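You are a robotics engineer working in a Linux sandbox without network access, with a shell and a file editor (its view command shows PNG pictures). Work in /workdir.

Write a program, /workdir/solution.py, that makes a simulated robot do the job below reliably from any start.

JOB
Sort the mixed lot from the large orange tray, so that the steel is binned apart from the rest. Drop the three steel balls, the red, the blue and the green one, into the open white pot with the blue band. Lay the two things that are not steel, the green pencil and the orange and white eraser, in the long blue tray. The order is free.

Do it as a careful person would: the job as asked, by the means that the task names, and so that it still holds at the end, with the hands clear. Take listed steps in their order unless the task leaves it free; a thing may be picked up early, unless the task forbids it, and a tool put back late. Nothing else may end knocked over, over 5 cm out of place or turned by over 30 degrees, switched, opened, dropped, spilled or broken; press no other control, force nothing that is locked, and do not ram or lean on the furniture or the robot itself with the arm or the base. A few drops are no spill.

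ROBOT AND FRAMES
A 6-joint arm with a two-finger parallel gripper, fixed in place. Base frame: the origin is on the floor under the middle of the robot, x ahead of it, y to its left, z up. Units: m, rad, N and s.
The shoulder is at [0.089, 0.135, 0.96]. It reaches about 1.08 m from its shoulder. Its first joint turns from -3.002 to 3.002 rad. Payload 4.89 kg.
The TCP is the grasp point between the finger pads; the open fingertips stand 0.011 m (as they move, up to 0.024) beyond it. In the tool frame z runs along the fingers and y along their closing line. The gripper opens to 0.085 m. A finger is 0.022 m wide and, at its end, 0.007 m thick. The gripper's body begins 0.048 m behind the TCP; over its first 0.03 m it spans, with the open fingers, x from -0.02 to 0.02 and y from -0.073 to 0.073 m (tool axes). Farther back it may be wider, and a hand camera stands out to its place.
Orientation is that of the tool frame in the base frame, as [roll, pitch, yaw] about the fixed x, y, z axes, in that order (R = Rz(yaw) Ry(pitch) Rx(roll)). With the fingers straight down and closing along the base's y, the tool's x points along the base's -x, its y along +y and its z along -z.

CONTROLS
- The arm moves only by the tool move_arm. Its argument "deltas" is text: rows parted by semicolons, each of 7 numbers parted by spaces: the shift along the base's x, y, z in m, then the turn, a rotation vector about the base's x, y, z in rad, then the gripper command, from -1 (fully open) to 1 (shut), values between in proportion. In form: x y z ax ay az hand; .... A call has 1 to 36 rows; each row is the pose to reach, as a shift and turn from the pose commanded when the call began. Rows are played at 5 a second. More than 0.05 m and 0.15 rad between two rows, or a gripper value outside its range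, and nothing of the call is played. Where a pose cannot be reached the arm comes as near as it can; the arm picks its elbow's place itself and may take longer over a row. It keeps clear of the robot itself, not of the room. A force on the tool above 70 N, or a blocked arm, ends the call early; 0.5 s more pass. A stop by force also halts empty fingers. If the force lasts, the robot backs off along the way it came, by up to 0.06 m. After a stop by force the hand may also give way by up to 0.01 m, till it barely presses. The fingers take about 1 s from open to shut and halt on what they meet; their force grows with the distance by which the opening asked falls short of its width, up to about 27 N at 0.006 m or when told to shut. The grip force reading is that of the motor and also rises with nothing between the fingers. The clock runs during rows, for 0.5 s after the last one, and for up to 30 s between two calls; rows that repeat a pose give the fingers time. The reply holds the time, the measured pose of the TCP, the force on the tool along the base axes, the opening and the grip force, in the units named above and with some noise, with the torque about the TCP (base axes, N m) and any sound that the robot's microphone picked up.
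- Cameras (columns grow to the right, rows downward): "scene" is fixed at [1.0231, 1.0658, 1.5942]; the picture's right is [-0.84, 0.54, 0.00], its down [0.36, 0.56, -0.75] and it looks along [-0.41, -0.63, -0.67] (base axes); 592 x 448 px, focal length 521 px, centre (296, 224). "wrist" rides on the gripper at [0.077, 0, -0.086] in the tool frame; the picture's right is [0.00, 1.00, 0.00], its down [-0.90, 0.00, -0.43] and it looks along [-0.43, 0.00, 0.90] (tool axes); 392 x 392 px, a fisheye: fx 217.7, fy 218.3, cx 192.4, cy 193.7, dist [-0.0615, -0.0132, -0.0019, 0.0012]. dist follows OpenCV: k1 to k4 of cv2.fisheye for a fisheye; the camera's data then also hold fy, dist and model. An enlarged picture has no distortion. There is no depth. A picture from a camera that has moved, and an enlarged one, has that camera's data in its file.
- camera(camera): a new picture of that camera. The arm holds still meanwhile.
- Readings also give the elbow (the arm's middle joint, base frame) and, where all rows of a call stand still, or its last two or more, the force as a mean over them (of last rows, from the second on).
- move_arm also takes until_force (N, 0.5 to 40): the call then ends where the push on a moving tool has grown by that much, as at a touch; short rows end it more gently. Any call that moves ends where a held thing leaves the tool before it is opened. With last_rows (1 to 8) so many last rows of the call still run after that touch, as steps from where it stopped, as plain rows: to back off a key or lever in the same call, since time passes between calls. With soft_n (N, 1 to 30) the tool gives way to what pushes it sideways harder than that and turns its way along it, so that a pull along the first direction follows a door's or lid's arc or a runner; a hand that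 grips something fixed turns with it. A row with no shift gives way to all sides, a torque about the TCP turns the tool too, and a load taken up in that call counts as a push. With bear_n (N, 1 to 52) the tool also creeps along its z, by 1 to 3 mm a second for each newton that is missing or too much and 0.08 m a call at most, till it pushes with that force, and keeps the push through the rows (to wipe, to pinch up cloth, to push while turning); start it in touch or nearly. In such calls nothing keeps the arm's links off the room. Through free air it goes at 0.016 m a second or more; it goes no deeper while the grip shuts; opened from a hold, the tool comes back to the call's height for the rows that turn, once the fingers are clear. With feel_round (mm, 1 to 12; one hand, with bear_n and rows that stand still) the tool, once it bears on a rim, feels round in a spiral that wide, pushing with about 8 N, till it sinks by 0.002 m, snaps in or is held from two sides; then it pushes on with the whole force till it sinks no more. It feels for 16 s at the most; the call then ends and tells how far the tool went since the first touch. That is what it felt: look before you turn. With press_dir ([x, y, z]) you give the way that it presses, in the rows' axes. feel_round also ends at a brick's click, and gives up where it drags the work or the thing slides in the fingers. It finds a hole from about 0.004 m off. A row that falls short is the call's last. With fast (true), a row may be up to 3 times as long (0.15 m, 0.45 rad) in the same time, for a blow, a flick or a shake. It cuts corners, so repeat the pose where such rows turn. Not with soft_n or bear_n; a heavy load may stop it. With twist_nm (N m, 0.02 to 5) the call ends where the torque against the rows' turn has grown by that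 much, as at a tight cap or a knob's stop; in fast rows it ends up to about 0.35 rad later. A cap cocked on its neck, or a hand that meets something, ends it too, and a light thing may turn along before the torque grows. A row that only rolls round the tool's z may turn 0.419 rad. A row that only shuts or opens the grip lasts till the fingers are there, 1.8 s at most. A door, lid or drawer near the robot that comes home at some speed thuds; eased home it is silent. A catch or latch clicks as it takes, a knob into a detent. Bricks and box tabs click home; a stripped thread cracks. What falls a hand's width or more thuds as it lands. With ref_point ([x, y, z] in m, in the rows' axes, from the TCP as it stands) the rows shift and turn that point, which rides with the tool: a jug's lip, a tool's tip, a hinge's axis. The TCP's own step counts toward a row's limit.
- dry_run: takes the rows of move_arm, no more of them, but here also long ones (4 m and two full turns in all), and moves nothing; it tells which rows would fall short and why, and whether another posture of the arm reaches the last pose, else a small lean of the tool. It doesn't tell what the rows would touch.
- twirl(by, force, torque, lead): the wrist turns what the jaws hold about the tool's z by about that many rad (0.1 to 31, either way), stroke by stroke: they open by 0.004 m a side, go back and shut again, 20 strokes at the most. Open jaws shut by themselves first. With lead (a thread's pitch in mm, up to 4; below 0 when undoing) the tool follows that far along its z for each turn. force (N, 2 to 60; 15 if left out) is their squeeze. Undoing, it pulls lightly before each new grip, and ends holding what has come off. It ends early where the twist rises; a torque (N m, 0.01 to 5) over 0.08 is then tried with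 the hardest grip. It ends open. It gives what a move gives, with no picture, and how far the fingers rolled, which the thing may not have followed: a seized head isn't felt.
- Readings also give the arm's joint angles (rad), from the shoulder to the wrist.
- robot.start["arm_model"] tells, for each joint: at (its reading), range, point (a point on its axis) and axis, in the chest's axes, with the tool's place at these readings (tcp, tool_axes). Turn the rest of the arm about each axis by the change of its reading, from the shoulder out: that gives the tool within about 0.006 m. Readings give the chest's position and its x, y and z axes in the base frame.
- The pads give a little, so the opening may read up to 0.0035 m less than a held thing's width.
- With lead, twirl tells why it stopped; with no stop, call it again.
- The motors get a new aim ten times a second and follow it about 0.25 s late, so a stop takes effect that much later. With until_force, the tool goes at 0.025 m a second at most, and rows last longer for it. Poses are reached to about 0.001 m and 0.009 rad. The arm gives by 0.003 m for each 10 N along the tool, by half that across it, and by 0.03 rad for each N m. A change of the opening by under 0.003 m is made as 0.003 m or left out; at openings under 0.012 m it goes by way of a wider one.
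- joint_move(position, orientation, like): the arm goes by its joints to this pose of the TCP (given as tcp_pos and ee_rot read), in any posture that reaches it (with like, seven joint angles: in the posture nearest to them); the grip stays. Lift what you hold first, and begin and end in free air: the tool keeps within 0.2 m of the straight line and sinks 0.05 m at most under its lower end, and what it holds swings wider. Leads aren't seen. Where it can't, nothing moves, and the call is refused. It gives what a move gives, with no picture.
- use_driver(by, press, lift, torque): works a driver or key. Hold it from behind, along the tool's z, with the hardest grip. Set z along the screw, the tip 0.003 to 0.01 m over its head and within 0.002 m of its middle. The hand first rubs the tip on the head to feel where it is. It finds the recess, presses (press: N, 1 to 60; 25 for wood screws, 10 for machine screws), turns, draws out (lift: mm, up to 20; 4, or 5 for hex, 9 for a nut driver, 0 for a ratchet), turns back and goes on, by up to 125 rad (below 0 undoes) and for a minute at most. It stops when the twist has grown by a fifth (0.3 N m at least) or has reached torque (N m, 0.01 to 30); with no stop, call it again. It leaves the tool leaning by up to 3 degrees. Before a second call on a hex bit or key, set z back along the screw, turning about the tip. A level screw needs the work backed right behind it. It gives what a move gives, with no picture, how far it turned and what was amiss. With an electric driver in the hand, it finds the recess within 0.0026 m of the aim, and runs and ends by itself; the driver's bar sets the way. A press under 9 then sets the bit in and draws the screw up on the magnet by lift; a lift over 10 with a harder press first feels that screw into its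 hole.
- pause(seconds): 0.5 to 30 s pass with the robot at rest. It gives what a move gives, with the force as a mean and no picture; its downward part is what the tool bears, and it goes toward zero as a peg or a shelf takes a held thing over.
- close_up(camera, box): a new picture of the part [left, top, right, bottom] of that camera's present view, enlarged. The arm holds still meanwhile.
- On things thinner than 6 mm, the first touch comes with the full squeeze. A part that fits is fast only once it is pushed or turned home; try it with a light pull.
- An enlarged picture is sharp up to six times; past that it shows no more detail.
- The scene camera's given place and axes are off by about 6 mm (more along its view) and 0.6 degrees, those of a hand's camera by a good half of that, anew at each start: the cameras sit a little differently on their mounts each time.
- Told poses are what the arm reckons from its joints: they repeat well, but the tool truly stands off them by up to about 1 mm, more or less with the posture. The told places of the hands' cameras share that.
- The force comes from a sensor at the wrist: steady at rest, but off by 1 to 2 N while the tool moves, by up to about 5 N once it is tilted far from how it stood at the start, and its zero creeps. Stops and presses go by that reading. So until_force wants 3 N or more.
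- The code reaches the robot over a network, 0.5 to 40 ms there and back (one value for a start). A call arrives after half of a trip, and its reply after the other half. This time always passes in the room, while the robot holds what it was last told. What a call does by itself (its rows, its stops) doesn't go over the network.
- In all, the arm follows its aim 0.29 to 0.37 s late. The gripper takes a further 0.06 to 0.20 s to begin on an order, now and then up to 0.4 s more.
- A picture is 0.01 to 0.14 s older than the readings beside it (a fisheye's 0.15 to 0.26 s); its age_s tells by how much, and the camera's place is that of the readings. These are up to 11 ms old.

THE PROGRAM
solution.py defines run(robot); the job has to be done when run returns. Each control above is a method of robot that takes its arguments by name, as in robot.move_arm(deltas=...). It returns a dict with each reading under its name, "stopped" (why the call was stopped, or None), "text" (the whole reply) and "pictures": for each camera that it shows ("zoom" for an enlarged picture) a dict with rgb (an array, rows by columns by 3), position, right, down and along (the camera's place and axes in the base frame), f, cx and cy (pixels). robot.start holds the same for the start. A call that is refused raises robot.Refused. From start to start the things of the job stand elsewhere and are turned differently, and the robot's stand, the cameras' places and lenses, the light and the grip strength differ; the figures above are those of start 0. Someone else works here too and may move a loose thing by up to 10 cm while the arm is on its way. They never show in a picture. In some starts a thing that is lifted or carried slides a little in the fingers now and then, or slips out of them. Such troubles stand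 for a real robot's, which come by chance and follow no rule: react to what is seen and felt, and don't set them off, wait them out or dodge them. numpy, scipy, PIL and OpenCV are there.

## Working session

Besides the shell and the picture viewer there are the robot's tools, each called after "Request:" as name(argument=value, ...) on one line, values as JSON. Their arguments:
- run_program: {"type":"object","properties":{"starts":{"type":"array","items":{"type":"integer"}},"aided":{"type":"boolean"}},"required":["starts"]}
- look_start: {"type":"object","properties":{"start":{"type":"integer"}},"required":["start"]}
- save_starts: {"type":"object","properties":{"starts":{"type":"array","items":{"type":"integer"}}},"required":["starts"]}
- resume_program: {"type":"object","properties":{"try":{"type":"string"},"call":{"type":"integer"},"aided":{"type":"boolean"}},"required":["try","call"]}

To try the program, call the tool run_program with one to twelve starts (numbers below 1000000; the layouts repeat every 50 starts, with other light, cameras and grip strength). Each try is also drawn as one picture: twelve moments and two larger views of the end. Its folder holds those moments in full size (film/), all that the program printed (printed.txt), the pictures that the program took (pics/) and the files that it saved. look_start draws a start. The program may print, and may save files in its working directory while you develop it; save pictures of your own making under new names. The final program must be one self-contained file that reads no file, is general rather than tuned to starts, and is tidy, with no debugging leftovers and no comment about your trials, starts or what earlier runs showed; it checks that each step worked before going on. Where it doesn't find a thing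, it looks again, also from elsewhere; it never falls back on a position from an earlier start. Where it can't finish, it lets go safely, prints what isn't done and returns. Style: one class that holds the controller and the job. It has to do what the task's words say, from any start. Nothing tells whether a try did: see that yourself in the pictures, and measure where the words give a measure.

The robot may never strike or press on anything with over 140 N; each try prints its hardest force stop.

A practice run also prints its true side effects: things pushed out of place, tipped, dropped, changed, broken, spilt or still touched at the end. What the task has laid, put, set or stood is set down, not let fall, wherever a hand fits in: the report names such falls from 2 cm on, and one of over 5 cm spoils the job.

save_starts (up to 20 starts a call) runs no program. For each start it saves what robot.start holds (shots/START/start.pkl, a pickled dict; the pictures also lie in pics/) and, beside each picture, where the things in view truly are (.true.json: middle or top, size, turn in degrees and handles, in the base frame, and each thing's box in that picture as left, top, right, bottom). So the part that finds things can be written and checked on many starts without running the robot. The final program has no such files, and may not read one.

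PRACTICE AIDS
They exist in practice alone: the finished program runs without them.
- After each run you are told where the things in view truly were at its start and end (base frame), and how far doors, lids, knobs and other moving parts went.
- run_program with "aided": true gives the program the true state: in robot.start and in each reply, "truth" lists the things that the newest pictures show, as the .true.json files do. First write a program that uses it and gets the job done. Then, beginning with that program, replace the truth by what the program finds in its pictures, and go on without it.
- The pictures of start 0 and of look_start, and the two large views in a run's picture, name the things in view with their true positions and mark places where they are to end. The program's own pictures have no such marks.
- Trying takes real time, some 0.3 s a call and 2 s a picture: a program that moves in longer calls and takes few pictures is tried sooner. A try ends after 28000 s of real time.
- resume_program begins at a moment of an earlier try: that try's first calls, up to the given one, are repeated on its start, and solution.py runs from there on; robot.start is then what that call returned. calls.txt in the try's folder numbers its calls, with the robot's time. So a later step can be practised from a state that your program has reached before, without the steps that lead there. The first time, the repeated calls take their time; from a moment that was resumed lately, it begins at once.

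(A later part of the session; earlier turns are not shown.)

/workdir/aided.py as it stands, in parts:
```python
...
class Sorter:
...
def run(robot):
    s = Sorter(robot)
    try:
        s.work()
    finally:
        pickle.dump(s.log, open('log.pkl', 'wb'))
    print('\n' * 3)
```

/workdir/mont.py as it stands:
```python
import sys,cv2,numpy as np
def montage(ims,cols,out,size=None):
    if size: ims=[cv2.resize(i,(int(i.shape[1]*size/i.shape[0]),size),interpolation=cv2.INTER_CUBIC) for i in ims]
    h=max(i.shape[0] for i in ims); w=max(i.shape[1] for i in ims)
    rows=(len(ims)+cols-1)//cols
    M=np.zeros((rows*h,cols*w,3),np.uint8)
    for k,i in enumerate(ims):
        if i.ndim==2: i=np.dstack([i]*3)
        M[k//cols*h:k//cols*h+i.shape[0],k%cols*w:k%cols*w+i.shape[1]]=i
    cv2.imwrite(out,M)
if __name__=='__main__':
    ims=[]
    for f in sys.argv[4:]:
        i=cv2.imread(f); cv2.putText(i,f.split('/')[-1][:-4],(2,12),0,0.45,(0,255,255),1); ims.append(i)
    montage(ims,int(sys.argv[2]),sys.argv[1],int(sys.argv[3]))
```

Request:
run_program(starts=[0], aided=true)

```text
start 0: the program ran to its end; ended at 141 s after 104 calls; force stops 0; side effects: none; picture: runs/006_start0/film.png
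truly, at the start (base frame, m): red ball middle [0.76, 0.57, 0.808], turned -45.0 degrees; ball pot middle [0.984, 0.43, 0.83], turned 38.0 degrees; blue ball middle [0.728, 0.545, 0.808], turned -45.0 degrees; green ball middle [0.717, 0.598, 0.808], turned -45.0 degrees; eraser middle [0.671, 0.644, 0.808], turned -45.0 degrees; blue rail tray top [0.493, 0.808, 0.802], turned -42.0 degrees; pencil middle [0.661, 0.562, 0.806], turned -45.0 degrees
truly, at the end (base frame, m): red ball middle [0.997, 0.412, 0.808], turned 131.0 degrees; ball pot middle [0.984, 0.43, 0.83], turned 38.0 degrees; blue ball middle [0.971, 0.455, 0.808], turned 175.0 degrees; green ball middle [0.989, 0.423, 0.808], turned 129.0 degrees; eraser middle [0.507, 0.823, 0.808], turned -42.0 degrees; blue rail tray top [0.493, 0.808, 0.802], turned -42.0 degrees; pencil middle [0.479, 0.793, 0.806], turned -42.0 degrees; green lever middle [1.096, 0.531, 0.858], turned to -0.0 degrees (shut 0.0, open 360.0); ball lift middle [1.097, 0.53, 0.856], turned -45.0 degrees; gold ball middle [1.096, 0.531, 0.814], turned -45.0 degrees; medium rail middle [1.032, 0.594, 0.818], turned -45.0 degrees; black wire middle [1.122, 0.494, 0.811]; red wire middle [1.126, 0.491, 0.814]; long rail middle [1.181, 0.446, 0.891], turned -45.0 degrees; yellow release key middle [0.952, 0.654, 0.838], slid to -0.0 (shut 0.0, open 0.005); start tile middle [0.968, 0.658, 0.825], turned -45.0 degrees
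truly, parts that move: yellow release key slides from 0 (shut) to 5 (open) mm: -0 at the start, -0 to -0 on the way, -0 at the end; bench scale tare button slides from 0 (shut) to 2 (open) mm: -0 at the start, -0 to -0 on the way, -0 at the end; test key slides from 0 (shut) to 3 (open) mm: -0 at the start, -0 to -0 on the way, -0 at the end; green lever turns from 0 (shut) to 360 (open) degrees: -0 at the start, -0 to -0 on the way, -0 at the end
pencil lean 0.00 touch [0.6614 0.5617 0.8264] z 0.827 width 0.0077 26.4 [0.7, -0.1, 0.3]
  lifted 0.0071 26.8
   [28.0] move: pencil [0.66  0.562 0.845] -45 -> [0.479 0.793 0.856] -42.0 tilt 0
  lay lean 0.00 [0.4796 0.793  0.8269] [0.47998523 0.7928059  0.8274    ] 0.0071 [0.2, 0.0, 1.2]
   [42.2] move: eraser [0.672 0.644 0.808] -45 -> [0.65  0.588 0.808] -45.0 tilt 0
eraser lean 0.00 touch [0.6483 0.5828 0.8247] z 0.8264 width 0.022 26.6 [0.0, -0.1, 2.4]
  lifted 0.022 26.6
   [56.2] move: eraser [0.648 0.583 0.847] -45 -> [0.504 0.819 0.857] -42.0 tilt 6
  lay lean 0.10 [0.5055 0.821  0.8277] [0.50558924 0.82120981 0.82560832] 0.022 [0.5, -0.1, 1.2]
red ball lean 0.00 touch [0.7598 0.5703 0.8257] z 0.8268 width 0.0124 26.7 [-0.3, 0.1, 0.3]
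  lifted 0.0124 26.8
   [83.4] move: red ball [0.76  0.57  0.847] -45 -> [0.958 0.421 0.893] -58.0 tilt 26
   [86.9] move: red ball [0.958 0.421 0.893] -58 -> [0.984 0.429 0.839] -58.0 tilt 26
   [88.6] move: red ball [0.984 0.429 0.839] -58 -> [0.988 0.424 0.808] -74.0 tilt 82
  drop lean 0.46 0.0124 [1.6, -1.5, 2.5] [0.3, 1.34, 0.0, 0.307, 2.108, 1.562, 2.796] ]
blue ball lean 0.00 touch [0.7277 0.5447 0.826 ] z 0.8269 width 0.0124 26.8 [0.0, -0.7, 0.5]
  lifted 0.0124 27.1
   [107.8] move: blue ball [0.729 0.545 0.846] -45 -> [0.958 0.421 0.893] -59.0 tilt 27
   [111.4] move: blue ball [0.958 0.421 0.893] -59 -> [0.984 0.429 0.838] -59.0 tilt 27
   [112.9] move: red ball [0.988 0.424 0.808] -74 -> [0.996 0.413 0.808] 131.0 tilt 138
   [112.9] move: blue ball [0.984 0.429 0.838] -59 -> [0.971 0.455 0.808] 175.0 tilt 117
  drop lean 0.46 0.0124 [1.7, -1.0, 3.0] [0.304, 1.342, 0.0, 0.3, 2.1, 1.569, 2.794] ]
green ball lean 0.00 touch [0.7183 0.5975 0.8257] z 0.8266 width 0.0124 26.8 [-0.4, -0.4, 0.3]
  lifted 0.0124 26.9
   [132.4] move: green ball [0.718 0.598 0.847] -45 -> [0.957 0.421 0.893] -57.0 tilt 25
   [136.0] move: green ball [0.957 0.421 0.893] -57 -> [0.984 0.43  0.838] -57.0 tilt 25
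   [137.7] move: green ball [0.984 0.43  0.838] -57 -> [0.989 0.423 0.808] 129.0 tilt 114
  drop lean 0.46 0.0124 [1.9, -0.9, 2.0] [0.304, 1.346, 0.0, 0.297, 2.1, 1.571, 2.794] ]
```

```bash
cd /workdir; cat > showlog.py <<'E'
import sys,pickle,cv2,re
from mont import montage
L=pickle.load(open(sys.argv[1]+'/log.pkl','rb'))
ims=[]
for k,e in enumerate(L):
    if re.search(sys.argv[2],e['tag']):
        for c,p in e['pictures'].items():
            i=p['rgb'][...,::-1].copy(); cv2.putText(i,f"{k} {e['tag']}",(2,12),0,0.45,(0,255,255),1); ims.append(i)
montage(ims,int(sys.argv[3]),'pics/a.png',int(sys.argv[4]))
E
python3 showlog.py runs/006_start0 'cal_zoom|pencil|eraser|red' 6 320
```

```text
(no output)
```

View /workdir/pics/a.png

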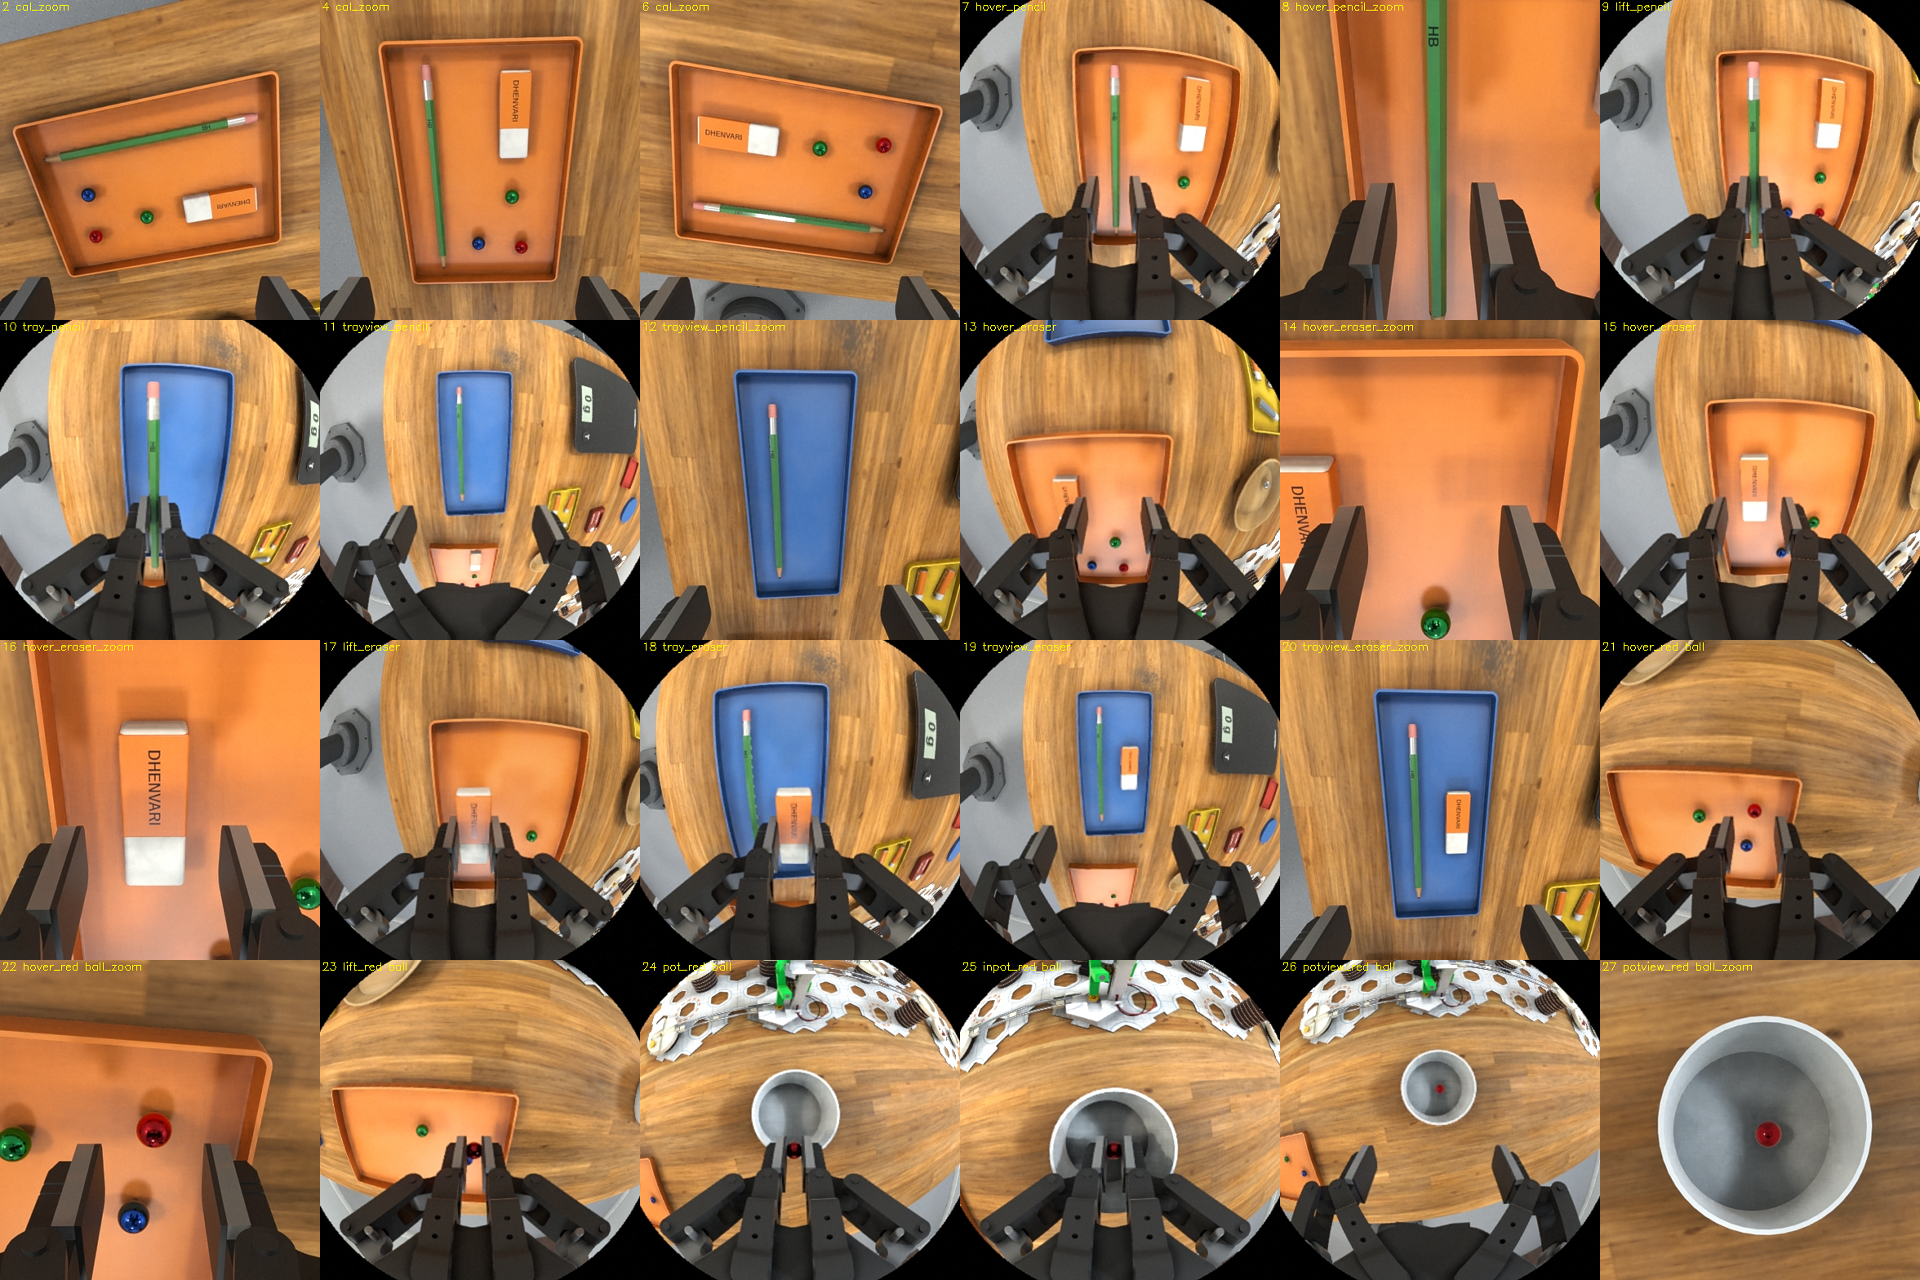

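```bash
cd /workdir; python3 - <<'E'
s=open('aided.py').read()
s=s.replace("""    s = Sorter(robot)
""","""    import sys
    sys.stdout=open('dev.txt','w')
    s = Sorter(robot)
""").replace("    print('\\n' * 3)\n","    sys.stdout.flush()\n")
open('aided.py','w').write(s)
E
cp aided.py solution.py
```

```text
(no output)
```

Request:
run_program(starts=[1,3,5,10,11,15,19,24,29,58], aided=true)

```text
start 1: the program ran to its end; ended at 136 s after 101 calls; force stops 0; side effects: none; picture: runs/007_start1/film.png
truly, at the start (base frame, m): ball pot middle [0.782, 0.376, 0.83], turned 51.0 degrees; eraser middle [0.636, 0.608, 0.808], turned -45.0 degrees; blue rail tray top [0.337, 0.797, 0.802], turned 111.0 degrees; pencil middle [0.626, 0.527, 0.806], turned -45.0 degrees; blue rail tray middle [0.337, 0.797, 0.807], turned 111.0 degrees
truly, at the end (base frame, m): red ball middle [0.811, 0.364, 0.808], turned -29.0 degrees; ball pot middle [0.782, 0.377, 0.83], turned 51.0 degrees; blue ball middle [0.799, 0.35, 0.808], turned -134.0 degrees; green ball middle [0.783, 0.375, 0.808], turned -62.0 degrees; eraser middle [0.358, 0.805, 0.808], turned -69.0 degrees; blue rail tray top [0.339, 0.798, 0.802], turned 111.0 degrees; pencil middle [0.319, 0.79, 0.806], turned -69.0 degrees; orange block tray middle [0.655, 0.556, 0.808], turned -45.0 degrees; medium rail middle [0.997, 0.559, 0.818], turned -45.0 degrees; start tile middle [0.933, 0.623, 0.825], turned -45.0 degrees; green lever middle [1.06, 0.496, 0.858], turned to -0.0 degrees (shut 0.0, open 360.0); riser block middle [0.933, 0.623, 0.806], turned -105.0 degrees; ball lift middle [1.061, 0.495, 0.856], turned -45.0 degrees; peg board middle [0.993, 0.636, 0.801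], turned -45.0 degrees; long rail middle [1.145, 0.411, 0.891], turned -45.0 degrees; wooden ball dish middle [0.767, 0.725, 0.811], turned -45.0 degrees
truly, parts that move: bench scale tare button slides from 0 (shut) to 2 (open) mm: -0 at the start, -0 to -0 on the way, -0 at the end; yellow release key slides from 0 (shut) to 5 (open) mm: -0 at the start, -0 to -0 on the way, -0 at the end; test key slides from 0 (shut) to 3 (open) mm: -0 at the start, -0 to -0 on the way, -0 at the end; green lever turns from 0 (shut) to 360 (open) degrees: -0 at the start, -0 to -0 on the way, -0 at the end

start 3: the program ran to its end; ended at 138 s after 101 calls; force stops 0; side effects: none; picture: runs/007_start3/film.png
truly, at the start (base frame, m): red ball middle [0.725, 0.605, 0.808], turned -45.0 degrees; ball pot middle [0.945, 0.51, 0.83], turned 41.0 degrees; blue ball middle [0.693, 0.58, 0.808], turned -45.0 degrees; green ball middle [0.682, 0.633, 0.808], turned -45.0 degrees; eraser middle [0.636, 0.679, 0.808], turned -45.0 degrees; blue rail tray top [0.35, 0.885, 0.802], turned -11.0 degrees; pencil middle [0.626, 0.598, 0.806], turned -45.0 degrees
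truly, at the end (base frame, m): red ball middle [0.956, 0.493, 0.808], turned 130.0 degrees; ball pot middle [0.944, 0.51, 0.83], turned 41.0 degrees; blue ball middle [0.927, 0.533, 0.808], turned 162.0 degrees; green ball middle [0.945, 0.501, 0.808], turned 102.0 degrees; eraser middle [0.354, 0.905, 0.808], turned -11.0 degrees; blue rail tray top [0.35, 0.885, 0.802], turned -11.0 degrees; pencil middle [0.346, 0.865, 0.806], turned -11.0 degrees; green lever middle [1.061, 0.566, 0.858], turned to -0.0 degrees (shut 0.0, open 360.0); medium rail middle [0.997, 0.629, 0.818], turned -45.0 degrees; ball lift middle [1.061, 0.565, 0.856], turned -45.0 degrees; gold ball middle [1.061, 0.566, 0.814], turned -45.0 degrees; yellow release key middle [0.917, 0.689, 0.838], slid to -0.0 (shut 0.0, open 0.005); black wire middle [1.087, 0.529, 0.811]; red wire middle [1.091, 0.526, 0.814]; start tile middle [0.933, 0.693, 0.825], turned -45.0 degrees; long rail middle [1.145, 0.481, 0.891], turned -45.0 degrees
truly, parts that move: yellow release key slides from 0 (shut) to 5 (open) mm: -0 at the start, -0 to -0 on the way, -0 at the end; bench scale tare button slides from 0 (shut) to 2 (open) mm: -0 at the start, -0 to -0 on the way, -0 at the end; test key slides from 0 (shut) to 3 (open) mm: -0 at the start, -0 to -0 on the way, -0 at the end; green lever turns from 0 (shut) to 360 (open) degrees: -0 at the start, -0 to -0 on the way, -0 at the end

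start 5: the program ran to its end; ended at 133 s after 101 calls; force stops 0; side effects: none; picture: runs/007_start5/film.png
truly, at the start (base frame, m): red ball middle [0.76, 0.569, 0.808], turned -45.0 degrees; ball pot middle [0.789, 0.441, 0.83], turned 162.0 degrees; blue ball middle [0.728, 0.544, 0.808], turned -45.0 degrees; green ball middle [0.718, 0.598, 0.808], turned -45.0 degrees; eraser middle [0.672, 0.643, 0.808], turned -45.0 degrees; blue rail tray top [0.461, 0.806, 0.802], turned 60.0 degrees; pencil middle [0.661, 0.562, 0.806], turned -45.0 degrees
truly, at the end (base frame, m): red ball middle [0.764, 0.442, 0.808], turned -108.0 degrees; ball pot middle [0.789, 0.441, 0.83], turned 162.0 degrees; blue ball middle [0.813, 0.461, 0.808], turned 146.0 degrees; green ball middle [0.818, 0.428, 0.808], turned -178.0 degrees; eraser middle [0.442, 0.818, 0.808], turned 60.0 degrees; blue rail tray top [0.459, 0.807, 0.802], turned 60.0 degrees; pencil middle [0.476, 0.797, 0.806], turned 60.0 degrees; orange block tray middle [0.69, 0.591, 0.808], turned -45.0 degrees; yellow release key middle [0.952, 0.654, 0.838], slid to -0.0 (shut 0.0, open 0.005); start tile middle [0.969, 0.658, 0.825], turned -45.0 degrees; riser block middle [0.969, 0.658, 0.806], turned -105.0 degrees; medium rail middle [1.032, 0.594, 0.818], turned -45.0 degrees; wooden ball dish middle [0.803, 0.76, 0.811], turned -45.0 degrees; silver ball middle [0.799, 0.776, 0.811], turned -45.0 degrees; peg board middle [1.029, 0.671, 0.801], turned -45.0 degrees; grey battery middle [0.725, 0.827, 0.807], turned 33.0 degrees
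truly, parts that move: bench scale tare button slides from 0 (shut) to 2 (open) mm: -0 at the start, -0 to -0 on the way, -0 at the end; yellow release key slides from 0 (shut) to 5 (open) mm: -0 at the start, -0 to -0 on the way, -0 at the end; test key slides from 0 (shut) to 3 (open) mm: -0 at the start, -0 to -0 on the way, -0 at the end

start 10: the program ran to its end; ended at 130 s after 101 calls; force stops 0; side effects: none; picture: runs/007_start10/film.png
truly, at the start (base frame, m): red ball middle [0.689, 0.499, 0.808], turned -45.0 degrees; ball pot middle [0.732, 0.34, 0.83], turned -20.0 degrees; blue ball middle [0.657, 0.474, 0.808], turned -45.0 degrees; green ball middle [0.647, 0.527, 0.808], turned -45.0 degrees; eraser middle [0.601, 0.573, 0.808], turned -45.0 degrees; blue rail tray top [0.337, 0.759, 0.802], turned -20.0 degrees; pencil middle [0.59, 0.492, 0.806], turned -45.0 degrees; orange block tray middle [0.619, 0.52, 0.808], turned -45.0 degrees
truly, at the end (base frame, m): red ball middle [0.752, 0.314, 0.808], turned -57.0 degrees; ball pot middle [0.732, 0.34, 0.83], turned -20.0 degrees; blue ball middle [0.723, 0.336, 0.808], turned -64.0 degrees; green ball middle [0.716, 0.367, 0.808], turned -96.0 degrees; eraser middle [0.344, 0.779, 0.808], turned -20.0 degrees; blue rail tray top [0.338, 0.761, 0.802], turned -20.0 degrees; pencil middle [0.332, 0.743, 0.806], turned -20.0 degrees; orange block tray middle [0.62, 0.522, 0.808], turned -45.0 degrees; start tile middle [0.898, 0.587, 0.825], turned -45.0 degrees; riser block middle [0.898, 0.587, 0.806], turned -105.0 degrees; wooden ball dish middle [0.732, 0.69, 0.811], turned -45.0 degrees; peg board middle [0.958, 0.601, 0.801], turned -45.0 degrees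; silver ball middle [0.728, 0.706, 0.811], turned -45.0 degrees; peg board middle [1.085, 0.474, 0.801], turned -45.0 degrees
truly, parts that move: yellow release key slides from 0 (shut) to 5 (open) mm: -0 at the start, -0 to -0 on the way, -0 at the end; bench scale tare button slides from 0 (shut) to 2 (open) mm: -0 at the start, -0 to -0 on the way, -0 at the end

start 11: the program ran to its end; ended at 139 s after 101 calls; force stops 0; side effects: none; picture: runs/007_start11/film.png
truly, at the start (base frame, m): ball pot middle [0.975, 0.303, 0.83], turned -98.0 degrees; eraser middle [0.636, 0.679, 0.808], turned -45.0 degrees; blue rail tray top [0.443, 0.759, 0.802], turned -56.0 degrees; pencil middle [0.626, 0.598, 0.806], turned -45.0 degrees
truly, at the end (base frame, m): red ball middle [0.949, 0.322, 0.808], turned -130.0 degrees; ball pot middle [0.975, 0.303, 0.83], turned -98.0 degrees; blue ball middle [0.977, 0.335, 0.808], turned 115.0 degrees; green ball middle [1.001, 0.283, 0.808], turned -71.0 degrees; eraser middle [0.463, 0.771, 0.808], turned -56.0 degrees; blue rail tray top [0.446, 0.76, 0.802], turned -56.0 degrees; pencil middle [0.429, 0.749, 0.806], turned -56.0 degrees; long rail middle [1.145, 0.481, 0.891], turned -45.0 degrees; red wire middle [1.091, 0.526, 0.814]; black wire middle [1.087, 0.529, 0.811]; green lever middle [1.061, 0.566, 0.858], turned to -0.0 degrees (shut 0.0, open 360.0); ball lift middle [1.061, 0.565, 0.856], turned -45.0 degrees; riser block middle [1.23, 0.396, 0.866], turned -45.0 degrees; riser block middle [1.23, 0.396, 0.856], turned -45.0 degrees; riser block middle [1.23, 0.396, 0.846], turned -45.0 degrees; gold ball middle [1.061, 0.566, 0.814], turned -45.0 degrees
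truly, parts that move: yellow release key slides from 0 (shut) to 5 (open) mm: -0 at the start, -0 to -0 on the way, -0 at the end; test key slides from 0 (shut) to 3 (open) mm: -0 at the start, -0 to -0 on the way, -0 at the end; bench scale tare button slides from 0 (shut) to 2 (open) mm: -0 at the start, -0 to -0 on the way, -0 at the end; green lever turns from 0 (shut) to 360 (open) degrees: -0 at the start, -0 to -0 on the way, -0 at the end

start 15: the program ran to its end; ended at 137 s after 101 calls; force stops 0; side effects: none; picture: runs/007_start15/film.png
truly, at the start (base frame, m): ball pot middle [1.011, 0.242, 0.83], turned 61.0 degrees; eraser middle [0.672, 0.573, 0.808], turned -45.0 degrees; blue rail tray top [0.448, 0.808, 0.802], turned 177.0 degrees; pencil middle [0.661, 0.491, 0.806], turned -45.0 degrees
truly, at the end (base frame, m): red ball middle [1.01, 0.214, 0.808], turned -85.0 degrees; ball pot middle [1.011, 0.242, 0.83], turned 61.0 degrees; blue ball middle [0.981, 0.238, 0.808], turned 38.0 degrees; green ball middle [1.013, 0.235, 0.808], turned 127.0 degrees; eraser middle [0.449, 0.828, 0.808], turned -3.0 degrees; blue rail tray top [0.448, 0.809, 0.802], turned 177.0 degrees; pencil middle [0.446, 0.786, 0.806], turned -3.0 degrees; long rail middle [1.181, 0.375, 0.891], turned -45.0 degrees; green lever middle [1.096, 0.46, 0.858], turned to -0.0 degrees (shut 0.0, open 360.0); red wire middle [1.126, 0.42, 0.814]; black wire middle [1.122, 0.423, 0.811]; ball lift middle [1.097, 0.459, 0.856], turned -45.0 degrees; gold ball middle [1.096, 0.46, 0.814], turned -45.0 degrees; catch tile middle [1.266, 0.29, 0.886], turned -45.0 degrees; riser block middle [1.266, 0.29, 0.876], turned 15.0 degrees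; lift switch middle [1.145, 0.457, 0.82], slid to 0.0 (shut 0.0, open 0.005)
truly, parts that move: bench scale tare button slides from 0 (shut) to 2 (open) mm: -0 at the start, -0 to -0 on the way, -0 at the end; yellow release key slides from 0 (shut) to 5 (open) mm: -0 at the start, -0 to -0 on the way, -0 at the end; green lever turns from 0 (shut) to 360 (open) degrees: -0 at the start, -0 to -0 on the way, -0 at the end; lift switch slides from 0 (shut) to 5 (open) mm: 0 at the start, 0 to 0 on the way, 0 at the end

start 19: the program ran to its end; ended at 130 s after 101 calls; force stops 0; side effects: none; picture: runs/007_start19/film.png
truly, at the start (base frame, m): ball pot middle [0.865, 0.425, 0.83], turned -89.0 degrees; eraser middle [0.636, 0.679, 0.808], turned -45.0 degrees; blue rail tray top [0.515, 0.839, 0.802], turned 146.0 degrees; pencil middle [0.626, 0.598, 0.806], turned -45.0 degrees
truly, at the end (base frame, m): red ball middle [0.894, 0.438, 0.808], turned -30.0 degrees; ball pot middle [0.865, 0.425, 0.83], turned -89.0 degrees; blue ball middle [0.834, 0.423, 0.808], turned -124.0 degrees; green ball middle [0.852, 0.395, 0.808], turned 11.0 degrees; eraser middle [0.527, 0.855, 0.808], turned -34.0 degrees; blue rail tray top [0.515, 0.839, 0.802], turned 146.0 degrees; pencil middle [0.504, 0.823, 0.806], turned -34.0 degrees; green lever middle [1.061, 0.566, 0.858], turned to -0.0 degrees (shut 0.0, open 360.0); ball lift middle [1.061, 0.565, 0.856], turned -45.0 degrees; medium rail middle [0.997, 0.629, 0.818], turned -45.0 degrees; gold ball middle [1.061, 0.566, 0.814], turned -45.0 degrees; black wire middle [1.087, 0.529, 0.811]; red wire middle [1.091, 0.526, 0.814]; yellow release key middle [0.917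, 0.689, 0.838], slid to -0.0 (shut 0.0, open 0.005); long rail middle [1.145, 0.481, 0.891], turned -45.0 degrees; start tile middle [0.933, 0.693, 0.825], turned -45.0 degrees
truly, parts that move: test key slides from 0 (shut) to 3 (open) mm: -0 at the start, -0 to -0 on the way, -0 at the end; yellow release key slides from 0 (shut) to 5 (open) mm: -0 at the start, -0 to -0 on the way, -0 at the end; bench scale tare button slides from 0 (shut) to 2 (open) mm: -0 at the start, -0 to -0 on the way, -0 at the end; green lever turns from 0 (shut) to 360 (open) degrees: -0 at the start, -0 to -0 on the way, -0 at the end

start 24: the program ran to its end; ended at 148 s after 121 calls; force stops 0; side effects: none; picture: runs/007_start24/film.png
truly, at the start (base frame, m): ball pot middle [0.775, 0.376, 0.83], turned -155.0 degrees; eraser middle [0.424, 0.608, 0.808], turned -45.0 degrees; blue rail tray top [0.134, 0.815, 0.802], turned 177.0 degrees; pencil middle [0.414, 0.527, 0.806], turned -45.0 degrees; orange block tray middle [0.442, 0.555, 0.808], turned -45.0 degrees
truly, at the end (base frame, m): red ball middle [0.799, 0.367, 0.808], turned -136.0 degrees; ball pot middle [0.775, 0.376, 0.83], turned -155.0 degrees; blue ball middle [0.746, 0.39, 0.808], turned -142.0 degrees; green ball middle [0.763, 0.347, 0.808], turned 109.0 degrees; eraser middle [0.399, 0.563, 0.808], turned -46.0 degrees; blue rail tray top [0.134, 0.815, 0.802], turned 177.0 degrees; pencil middle [0.133, 0.794, 0.806], turned -3.0 degrees; green lever middle [0.848, 0.495, 0.858], turned to -0.0 degrees (shut 0.0, open 360.0); long rail middle [0.933, 0.41, 0.891], turned -45.0 degrees; ball lift middle [0.849, 0.494, 0.856], turned -45.0 degrees; red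 wire middle [0.879, 0.455, 0.814]; black wire middle [0.875, 0.459, 0.811]; gold ball middle [0.849, 0.495, 0.814], turned -45.0 degrees; medium rail middle [0.785, 0.559, 0.818], turned -45.0 degrees; lift battery box middle [0.897, 0.517, 0.811], turned -83.0 degrees; lift battery lid middle [0.896, 0.523, 0.818], turned -83.0 degrees
truly, parts that move: bench scale tare button slides from 0 (shut) to 2 (open) mm: -0 at the start, -0 to -0 on the way, -0 at the end; yellow release key slides from 0 (shut) to 5 (open) mm: -0 at the start, -0 to -0 on the way, -0 at the end; test key slides from 0 (shut) to 3 (open) mm: -0 at the start, -0 to -0 on the way, -0 at the end; green lever turns from 0 (shut) to 360 (open) degrees: -0 at the start, -0 to -0 on the way, -0 at the end; lift switch slides from 0 (shut) to 5 (open) mm: 0 at the start, 0 to 0 on the way, 0 at the end

start 29: the program ran to its end; ended at 139 s after 104 calls; force stops 0; side effects: none; picture: runs/007_start29/film.png
truly, at the start (base frame, m): red ball middle [0.795, 0.534, 0.808], turned -45.0 degrees; ball pot middle [0.94, 0.243, 0.83], turned -11.0 degrees; blue ball middle [0.764, 0.509, 0.808], turned -45.0 degrees; green ball middle [0.753, 0.562, 0.808], turned -45.0 degrees; eraser middle [0.707, 0.608, 0.808], turned -45.0 degrees; blue rail tray top [0.407, 0.795, 0.802], turned -32.0 degrees; pencil middle [0.697, 0.527, 0.806], turned -45.0 degrees
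truly, at the end (base frame, m): red ball middle [0.953, 0.242, 0.808], turned -116.0 degrees; ball pot middle [0.94, 0.243, 0.83], turned -11.0 degrees; blue ball middle [0.912, 0.246, 0.808], turned -72.0 degrees; green ball middle [0.94, 0.239, 0.808], turned -68.0 degrees; eraser middle [0.419, 0.814, 0.808], turned -32.0 degrees; blue rail tray top [0.409, 0.797, 0.802], turned -32.0 degrees; pencil middle [0.396, 0.779, 0.806], turned -32.0 degrees; green lever middle [1.131, 0.495, 0.858], turned to -0.0 degrees (shut 0.0, open 360.0); long rail middle [1.216, 0.41, 0.891], turned -45.0 degrees; red wire middle [1.162, 0.455, 0.814]; ball lift middle [1.132, 0.494, 0.856], turned -45.0 degrees; gold ball middle [1.131, 0.495, 0.814], turned -45.0 degrees; medium rail middle [1.068, 0.559, 0.818], turned -45.0 degrees; lift battery box middle [1.18, 0.517, 0.811], turned -83.0 degrees; yellow release key middle [0.988, 0.618, 0.838], slid to -0.0 (shut 0.0, open 0.005); orange block tray middle [0.728, 0.558, 0.808], turned -45.0 degrees
truly, parts that move: yellow release key slides from 0 (shut) to 5 (open) mm: -0 at the start, -0 to -0 on the way, -0 at the end; bench scale tare button slides from 0 (shut) to 2 (open) mm: -0 at the start, -0 to -0 on the way, -0 at the end; green lever turns from 0 (shut) to 360 (open) degrees: -0 at the start, -0 to -0 on the way, -0 at the end

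start 58: the program ran to its end; ended at 154 s after 119 calls; force stops 0; side effects: none; picture: runs/007_start58/film.png
truly, at the start (base frame, m): ball pot middle [0.932, 0.403, 0.83], turned 109.0 degrees; green ball middle [0.682, 0.562, 0.808], turned -45.0 degrees; eraser middle [0.636, 0.608, 0.808], turned -45.0 degrees; blue rail tray top [0.407, 0.836, 0.802], turned 168.0 degrees; pencil middle [0.626, 0.527, 0.806], turned -45.0 degrees; orange block tray middle [0.654, 0.555, 0.808], turned -45.0 degrees
truly, at the end (base frame, m): red ball middle [0.914, 0.384, 0.808], turned -107.0 degrees; ball pot middle [0.932, 0.403, 0.83], turned 109.0 degrees; blue ball middle [0.948, 0.419, 0.808], turned -48.0 degrees; green ball middle [0.933, 0.4, 0.808], turned -62.0 degrees; eraser middle [0.413, 0.855, 0.808], turned -13.0 degrees; blue rail tray top [0.408, 0.837, 0.802], turned 168.0 degrees; pencil middle [0.435, 0.8, 0.812], turned -22.0 degrees; green lever middle [1.061, 0.495, 0.858], turned to -0.0 degrees (shut 0.0, open 360.0); ball lift middle [1.061, 0.494, 0.856], turned -45.0 degrees; gold ball middle [1.061, 0.495, 0.814], turned -45.0 degrees; medium rail middle [0.997, 0.559, 0.818], turned -45.0 degrees; black wire middle [1.087, 0.459, 0.811]; red wire middle [1.091, 0.455, 0.814]; long rail middle [1.145, 0.41, 0.891], turned -45.0 degrees; yellow release key middle [0.917, 0.618, 0.838], slid to -0.0 (shut 0.0, open 0.005); start tile middle [0.933, 0.622, 0.825], turned -45.0 degrees
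truly, parts that move: yellow release key slides from 0 (shut) to 5 (open) mm: -0 at the start, -0 to -0 on the way, -0 at the end; test key slides from 0 (shut) to 3 (open) mm: -0 at the start, -0 to -0 on the way, -0 at the end; bench scale tare button slides from 0 (shut) to 2 (open) mm: -0 at the start, -0 to -0 on the way, -0 at the end; green lever turns from 0 (shut) to 360 (open) degrees: -0 at the start, -0 to -0 on the way, -0 at the end
```

```bash
cd /workdir; for s in 24 58; do echo == $s; grep -v "ball" runs/007_start$s/dev.txt | cut -c1-230; done; echo; grep -h "ball" runs/007_start58/dev.txt | grep -v move: | head; grep -H "stop\|LOST" runs/007*/dev.txt | grep -v "start24\|start58" | cut -c1-200;  grep -h "lean.*touch" runs/007_start29/dev.txt; grep "move" runs/007_start29/dev.txt | head -8
```

```text
== 24
pencil lean 0.00 touch [0.4141 0.5267 0.8257] z 0.8266 width 0.0071 24.0 [0.6, -0.4, 0.2]
  lifted 0.0071 23.8
   [26.9] move: pencil [0.414 0.527 0.845] -45 -> [0.132 0.796 0.856] -3.0 tilt 2
  lay lean 0.00 [0.1332 0.7959 0.8268] [0.13323574 0.79501261 0.8267    ] 0.0071 [-0.7, 0.7, 0.0]
   [40.8] move: eraser [0.424 0.608 0.808] -45 -> [0.385 0.549 0.808] -45.0 tilt 0
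eraser lean 0.00 touch [0.3844 0.5494 0.8379] z 0.8387 width 0.0 17.1 [0.0, 0.4, 0.1]
  lifted 0.0 16.6
  LOST eraser ]
eraser lean 0.00 touch [0.385  0.5489 0.8379] z 0.8387 width 0.0 16.4 [0.2, 0.0, -0.4]
  lifted 0.0 16.7
  LOST eraser ]
   [72.5] move: eraser [0.385 0.549 0.808] -45 -> [0.399 0.563 0.808] -46.0 tilt 0
   [72.5] move: orange block tray [0.442 0.555 0.808] -45 -> [0.456 0.569 0.808] -45.0 tilt 0
eraser lean 0.00 touch [0.385  0.5492 0.8379] z 0.8393 width 0.0 17.3 [0.8, 0.1, 2.4]
  lifted 0.0 16.8
  LOST eraser ]
  lifted 0.0124 23.6
   [92.2] move: peg board [0.781 0.636 0.801] -45 -> [0.908 0.509 0.801] -45.0 tilt 0
  drop lean 0.10 0.0124 [-0.2, 0.2, -0.8] [0.318, 0.829, 0.0, 1.164, 2.096, 1.573, 2.798] ]
  lifted 0.0124 23.9
   [115.9] move: peg board [0.781 0.636 0.801] -45 -> [0.908 0.509 0.801] -45.0 tilt 0
   [115.9] move: riser block [0.721 0.622 0.806] -105 -> [0.922 0.568 0.836] 135.0 tilt 0
  drop lean 0.10 0.0124 [-0.8, 0.5, 0.6] [0.318, 0.829, 0.0, 1.161, 2.091, 1.573, 2.8] ]
   [127.6] move: riser block [0.922 0.568 0.836] 135 -> [0.721 0.622 0.806] -105.0 tilt 0
  lifted 0.0124 24.0
   [140.0] move: peg board [0.781 0.636 0.801] -45 -> [0.908 0.509 0.801] -45.0 tilt 0
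   [140.0] move: riser block [0.721 0.622 0.806] -105 -> [0.922 0.568 0.836] 135.0 tilt 0
   [140.0] move: medium rail [0.785 0.559 0.818] -45 -> [0.986 0.505 0.852] -45.0 tilt 5
  drop lean 0.10 0.0124 [0.2, 0.4, 0.0] [0.318, 0.824, 0.0, 1.175, 2.107, 1.571, 2.798] ]
== 58
pencil lean 0.00 touch [0.6257 0.5271 0.8255] z 0.8265 width 0.0073 38.1 [-0.2, -0.2, 0.6]
  lifted 0.0065 37.3
   [26.8] move: pencil [0.626 0.527 0.845] -45 -> [0.436 0.8   0.812] -22.0 tilt 166
  stop 26.8 stopped in row 18: the held thing left the tool; the commanded pose is now the measured one [0.4028 0.8161 0.8765] [0.4025651  0.81649585 0.8765    ] 0.0
  LOST pencil 0, 1.0]]
stopped in row 18: the held thing left the tool; the commanded pose is now the measured one
pencil lean 0.00 touch [0.4359 0.8    0.8372] z 0.8394 width 0.0 28.1 [-0.2, 0.5, 2.8]
  stop 39.2 stopped in row 3: the held thing left the tool; the commanded pose is now the measured one [0.4356 0.8    0.8712] [0.436 0.8   0.872] 0.0
  lifted 0.0 28.7
  LOST pencil ]
stopped in row 3: the held thing left the tool; the commanded pose is now the measured one
pencil lean 0.00 touch [0.4349 0.7998 0.8373] z 0.8393 width 0.0 27.6 [0.2, -0.1, 2.8]
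  stop 51.8 stopped in row 3: the held thing left the tool; the commanded pose is now the measured one [0.4352 0.8001 0.8719] [0.435 0.8   0.872] 0.0
  lifted 0.0 27.2
  LOST pencil ]
stopped in row 3: the held thing left the tool; the commanded pose is now the measured one
eraser lean 0.00 touch [0.6363 0.6079 0.8242] z 0.8259 width 0.0219 37.7 [0.4, 0.4, 1.9]
  lifted 0.0219 37.9
   [70.4] move: eraser [0.636 0.608 0.847] -45 -> [0.412 0.856 0.857] -12.0 tilt 5
  lay lean 0.08 [0.4112 0.854  0.8272] [0.41173303 0.85432198 0.82515224] 0.0219 [0.2, 0.2, 1.3]
  lifted 0.0124 38.0
  drop lean 0.22 0.0124 [-0.1, -0.1, 0.4] [0.291, 1.264, 0.0, 0.353, 1.838, 1.564, 2.801] ]
  lifted 0.0124 37.8
   [122.2] move: peg board [0.993 0.636 0.801] -45 -> [1.121 0.509 0.801] -45.0 tilt 0
   [122.2] move: peg board [1.121 0.509 0.801] -45 -> [0.993 0.636 0.801] -45.0 tilt 0
  drop lean 0.22 0.0124 [-0.3, -0.2, 0.7] [0.293, 1.269, 0.0, 0.344, 1.833, 1.569, 2.798] ]
  lifted 0.0124 37.3
   [146.6] move: peg board [0.993 0.636 0.801] -45 -> [1.121 0.509 0.801] -45.0 tilt 0
   [146.6] move: peg board [1.121 0.509 0.801] -45 -> [0.993 0.636 0.801] -45.0 tilt 0
  drop lean 0.22 0.0124 [-0.4, -0.1, 0.4] [0.291, 1.267, 0.0, 0.347, 1.834, 1.571, 2.796] ]

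red ball lean 0.00 touch [0.726 0.534 0.825] z 0.8261 width 0.0124 37.7 [0.0, -0.3, 0.7]
blue ball lean 0.00 touch [0.6928 0.5099 0.8251] z 0.8264 width 0.0124 38.4 [0.0, 0.6, 0.1]
green ball lean 0.00 touch [0.6819 0.5625 0.825 ] z 0.8263 width 0.0124 37.7 [0.0, 0.2, 0.3]
pencil lean 0.00 touch [0.6972 0.527  0.8267] z 0.8278 width 0.0072 23.1 [0.2, 0.2, 0.0]
eraser lean 0.00 touch [0.6924 0.5397 0.8253] z 0.8269 width 0.022 23.9 [0.0, -0.2, 2.4]
red ball lean 0.02 touch [0.797  0.5351 0.8266] z 0.8276 width 0.0124 23.8 [-0.1, -0.4, 0.4]
blue ball lean 0.00 touch [0.7649 0.511  0.8264] z 0.8274 width 0.0124 23.8 [0.2, 0.1, 0.9]
green ball lean 0.00 touch [0.755  0.5643 0.8263] z 0.8274 width 0.0124 23.0 [0.1, 0.2, 0.6]
   [27.9] move: pencil [0.697 0.528 0.844] -45 -> [0.396 0.779 0.856] -32.0 tilt 2
   [41.8] move: eraser [0.707 0.608 0.808] -45 -> [0.692 0.54  0.808] -45.0 tilt 0
   [50.2] move: orange block tray [0.725 0.555 0.808] -45 -> [0.728 0.558 0.808] -45.0 tilt 0
   [55.9] move: eraser [0.692 0.54  0.846] -45 -> [0.417 0.813 0.857] -32.0 tilt 0
   [82.7] move: red ball [0.796 0.534 0.846] -45 -> [0.935 0.243 0.893] -66.0 tilt 25
   [82.7] move: peg board [1.064 0.636 0.801] -45 -> [1.191 0.509 0.801] -45.0 tilt 0
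   [86.0] move: red ball [0.935 0.243 0.893] -66 -> [0.94  0.244 0.838] -66.0 tilt 25
   [106.5] move: blue ball [0.765 0.511 0.846] -45 -> [0.935 0.242 0.893] -65.0 tilt 26
```

```bash
cd /workdir; cat > showmany.py <<'E'
import sys,pickle,cv2,re,glob
from mont import montage
ims=[]
for d in sorted(glob.glob(sys.argv[1])):
    L=pickle.load(open(d+'/log.pkl','rb'))
    for pat in sys.argv[2].split(','):
        for k,e in enumerate(L):
            if re.search(pat,e['tag']):
                p=list(e['pictures'].values())[0]
                i=p['rgb'][...,::-1].copy(); cv2.putText(i,f"{d.split('_')[-1]} {k} {e['tag']}",(2,12),0,0.45,(0,255,255),1); ims.append(i)
                break
montage(ims,int(sys.argv[3]),'pics/a.png',int(sys.argv[4]))
E
python3 showmany.py 'runs/007*' 'cal$,lost_' 4 392
```

```text
(no output)
```

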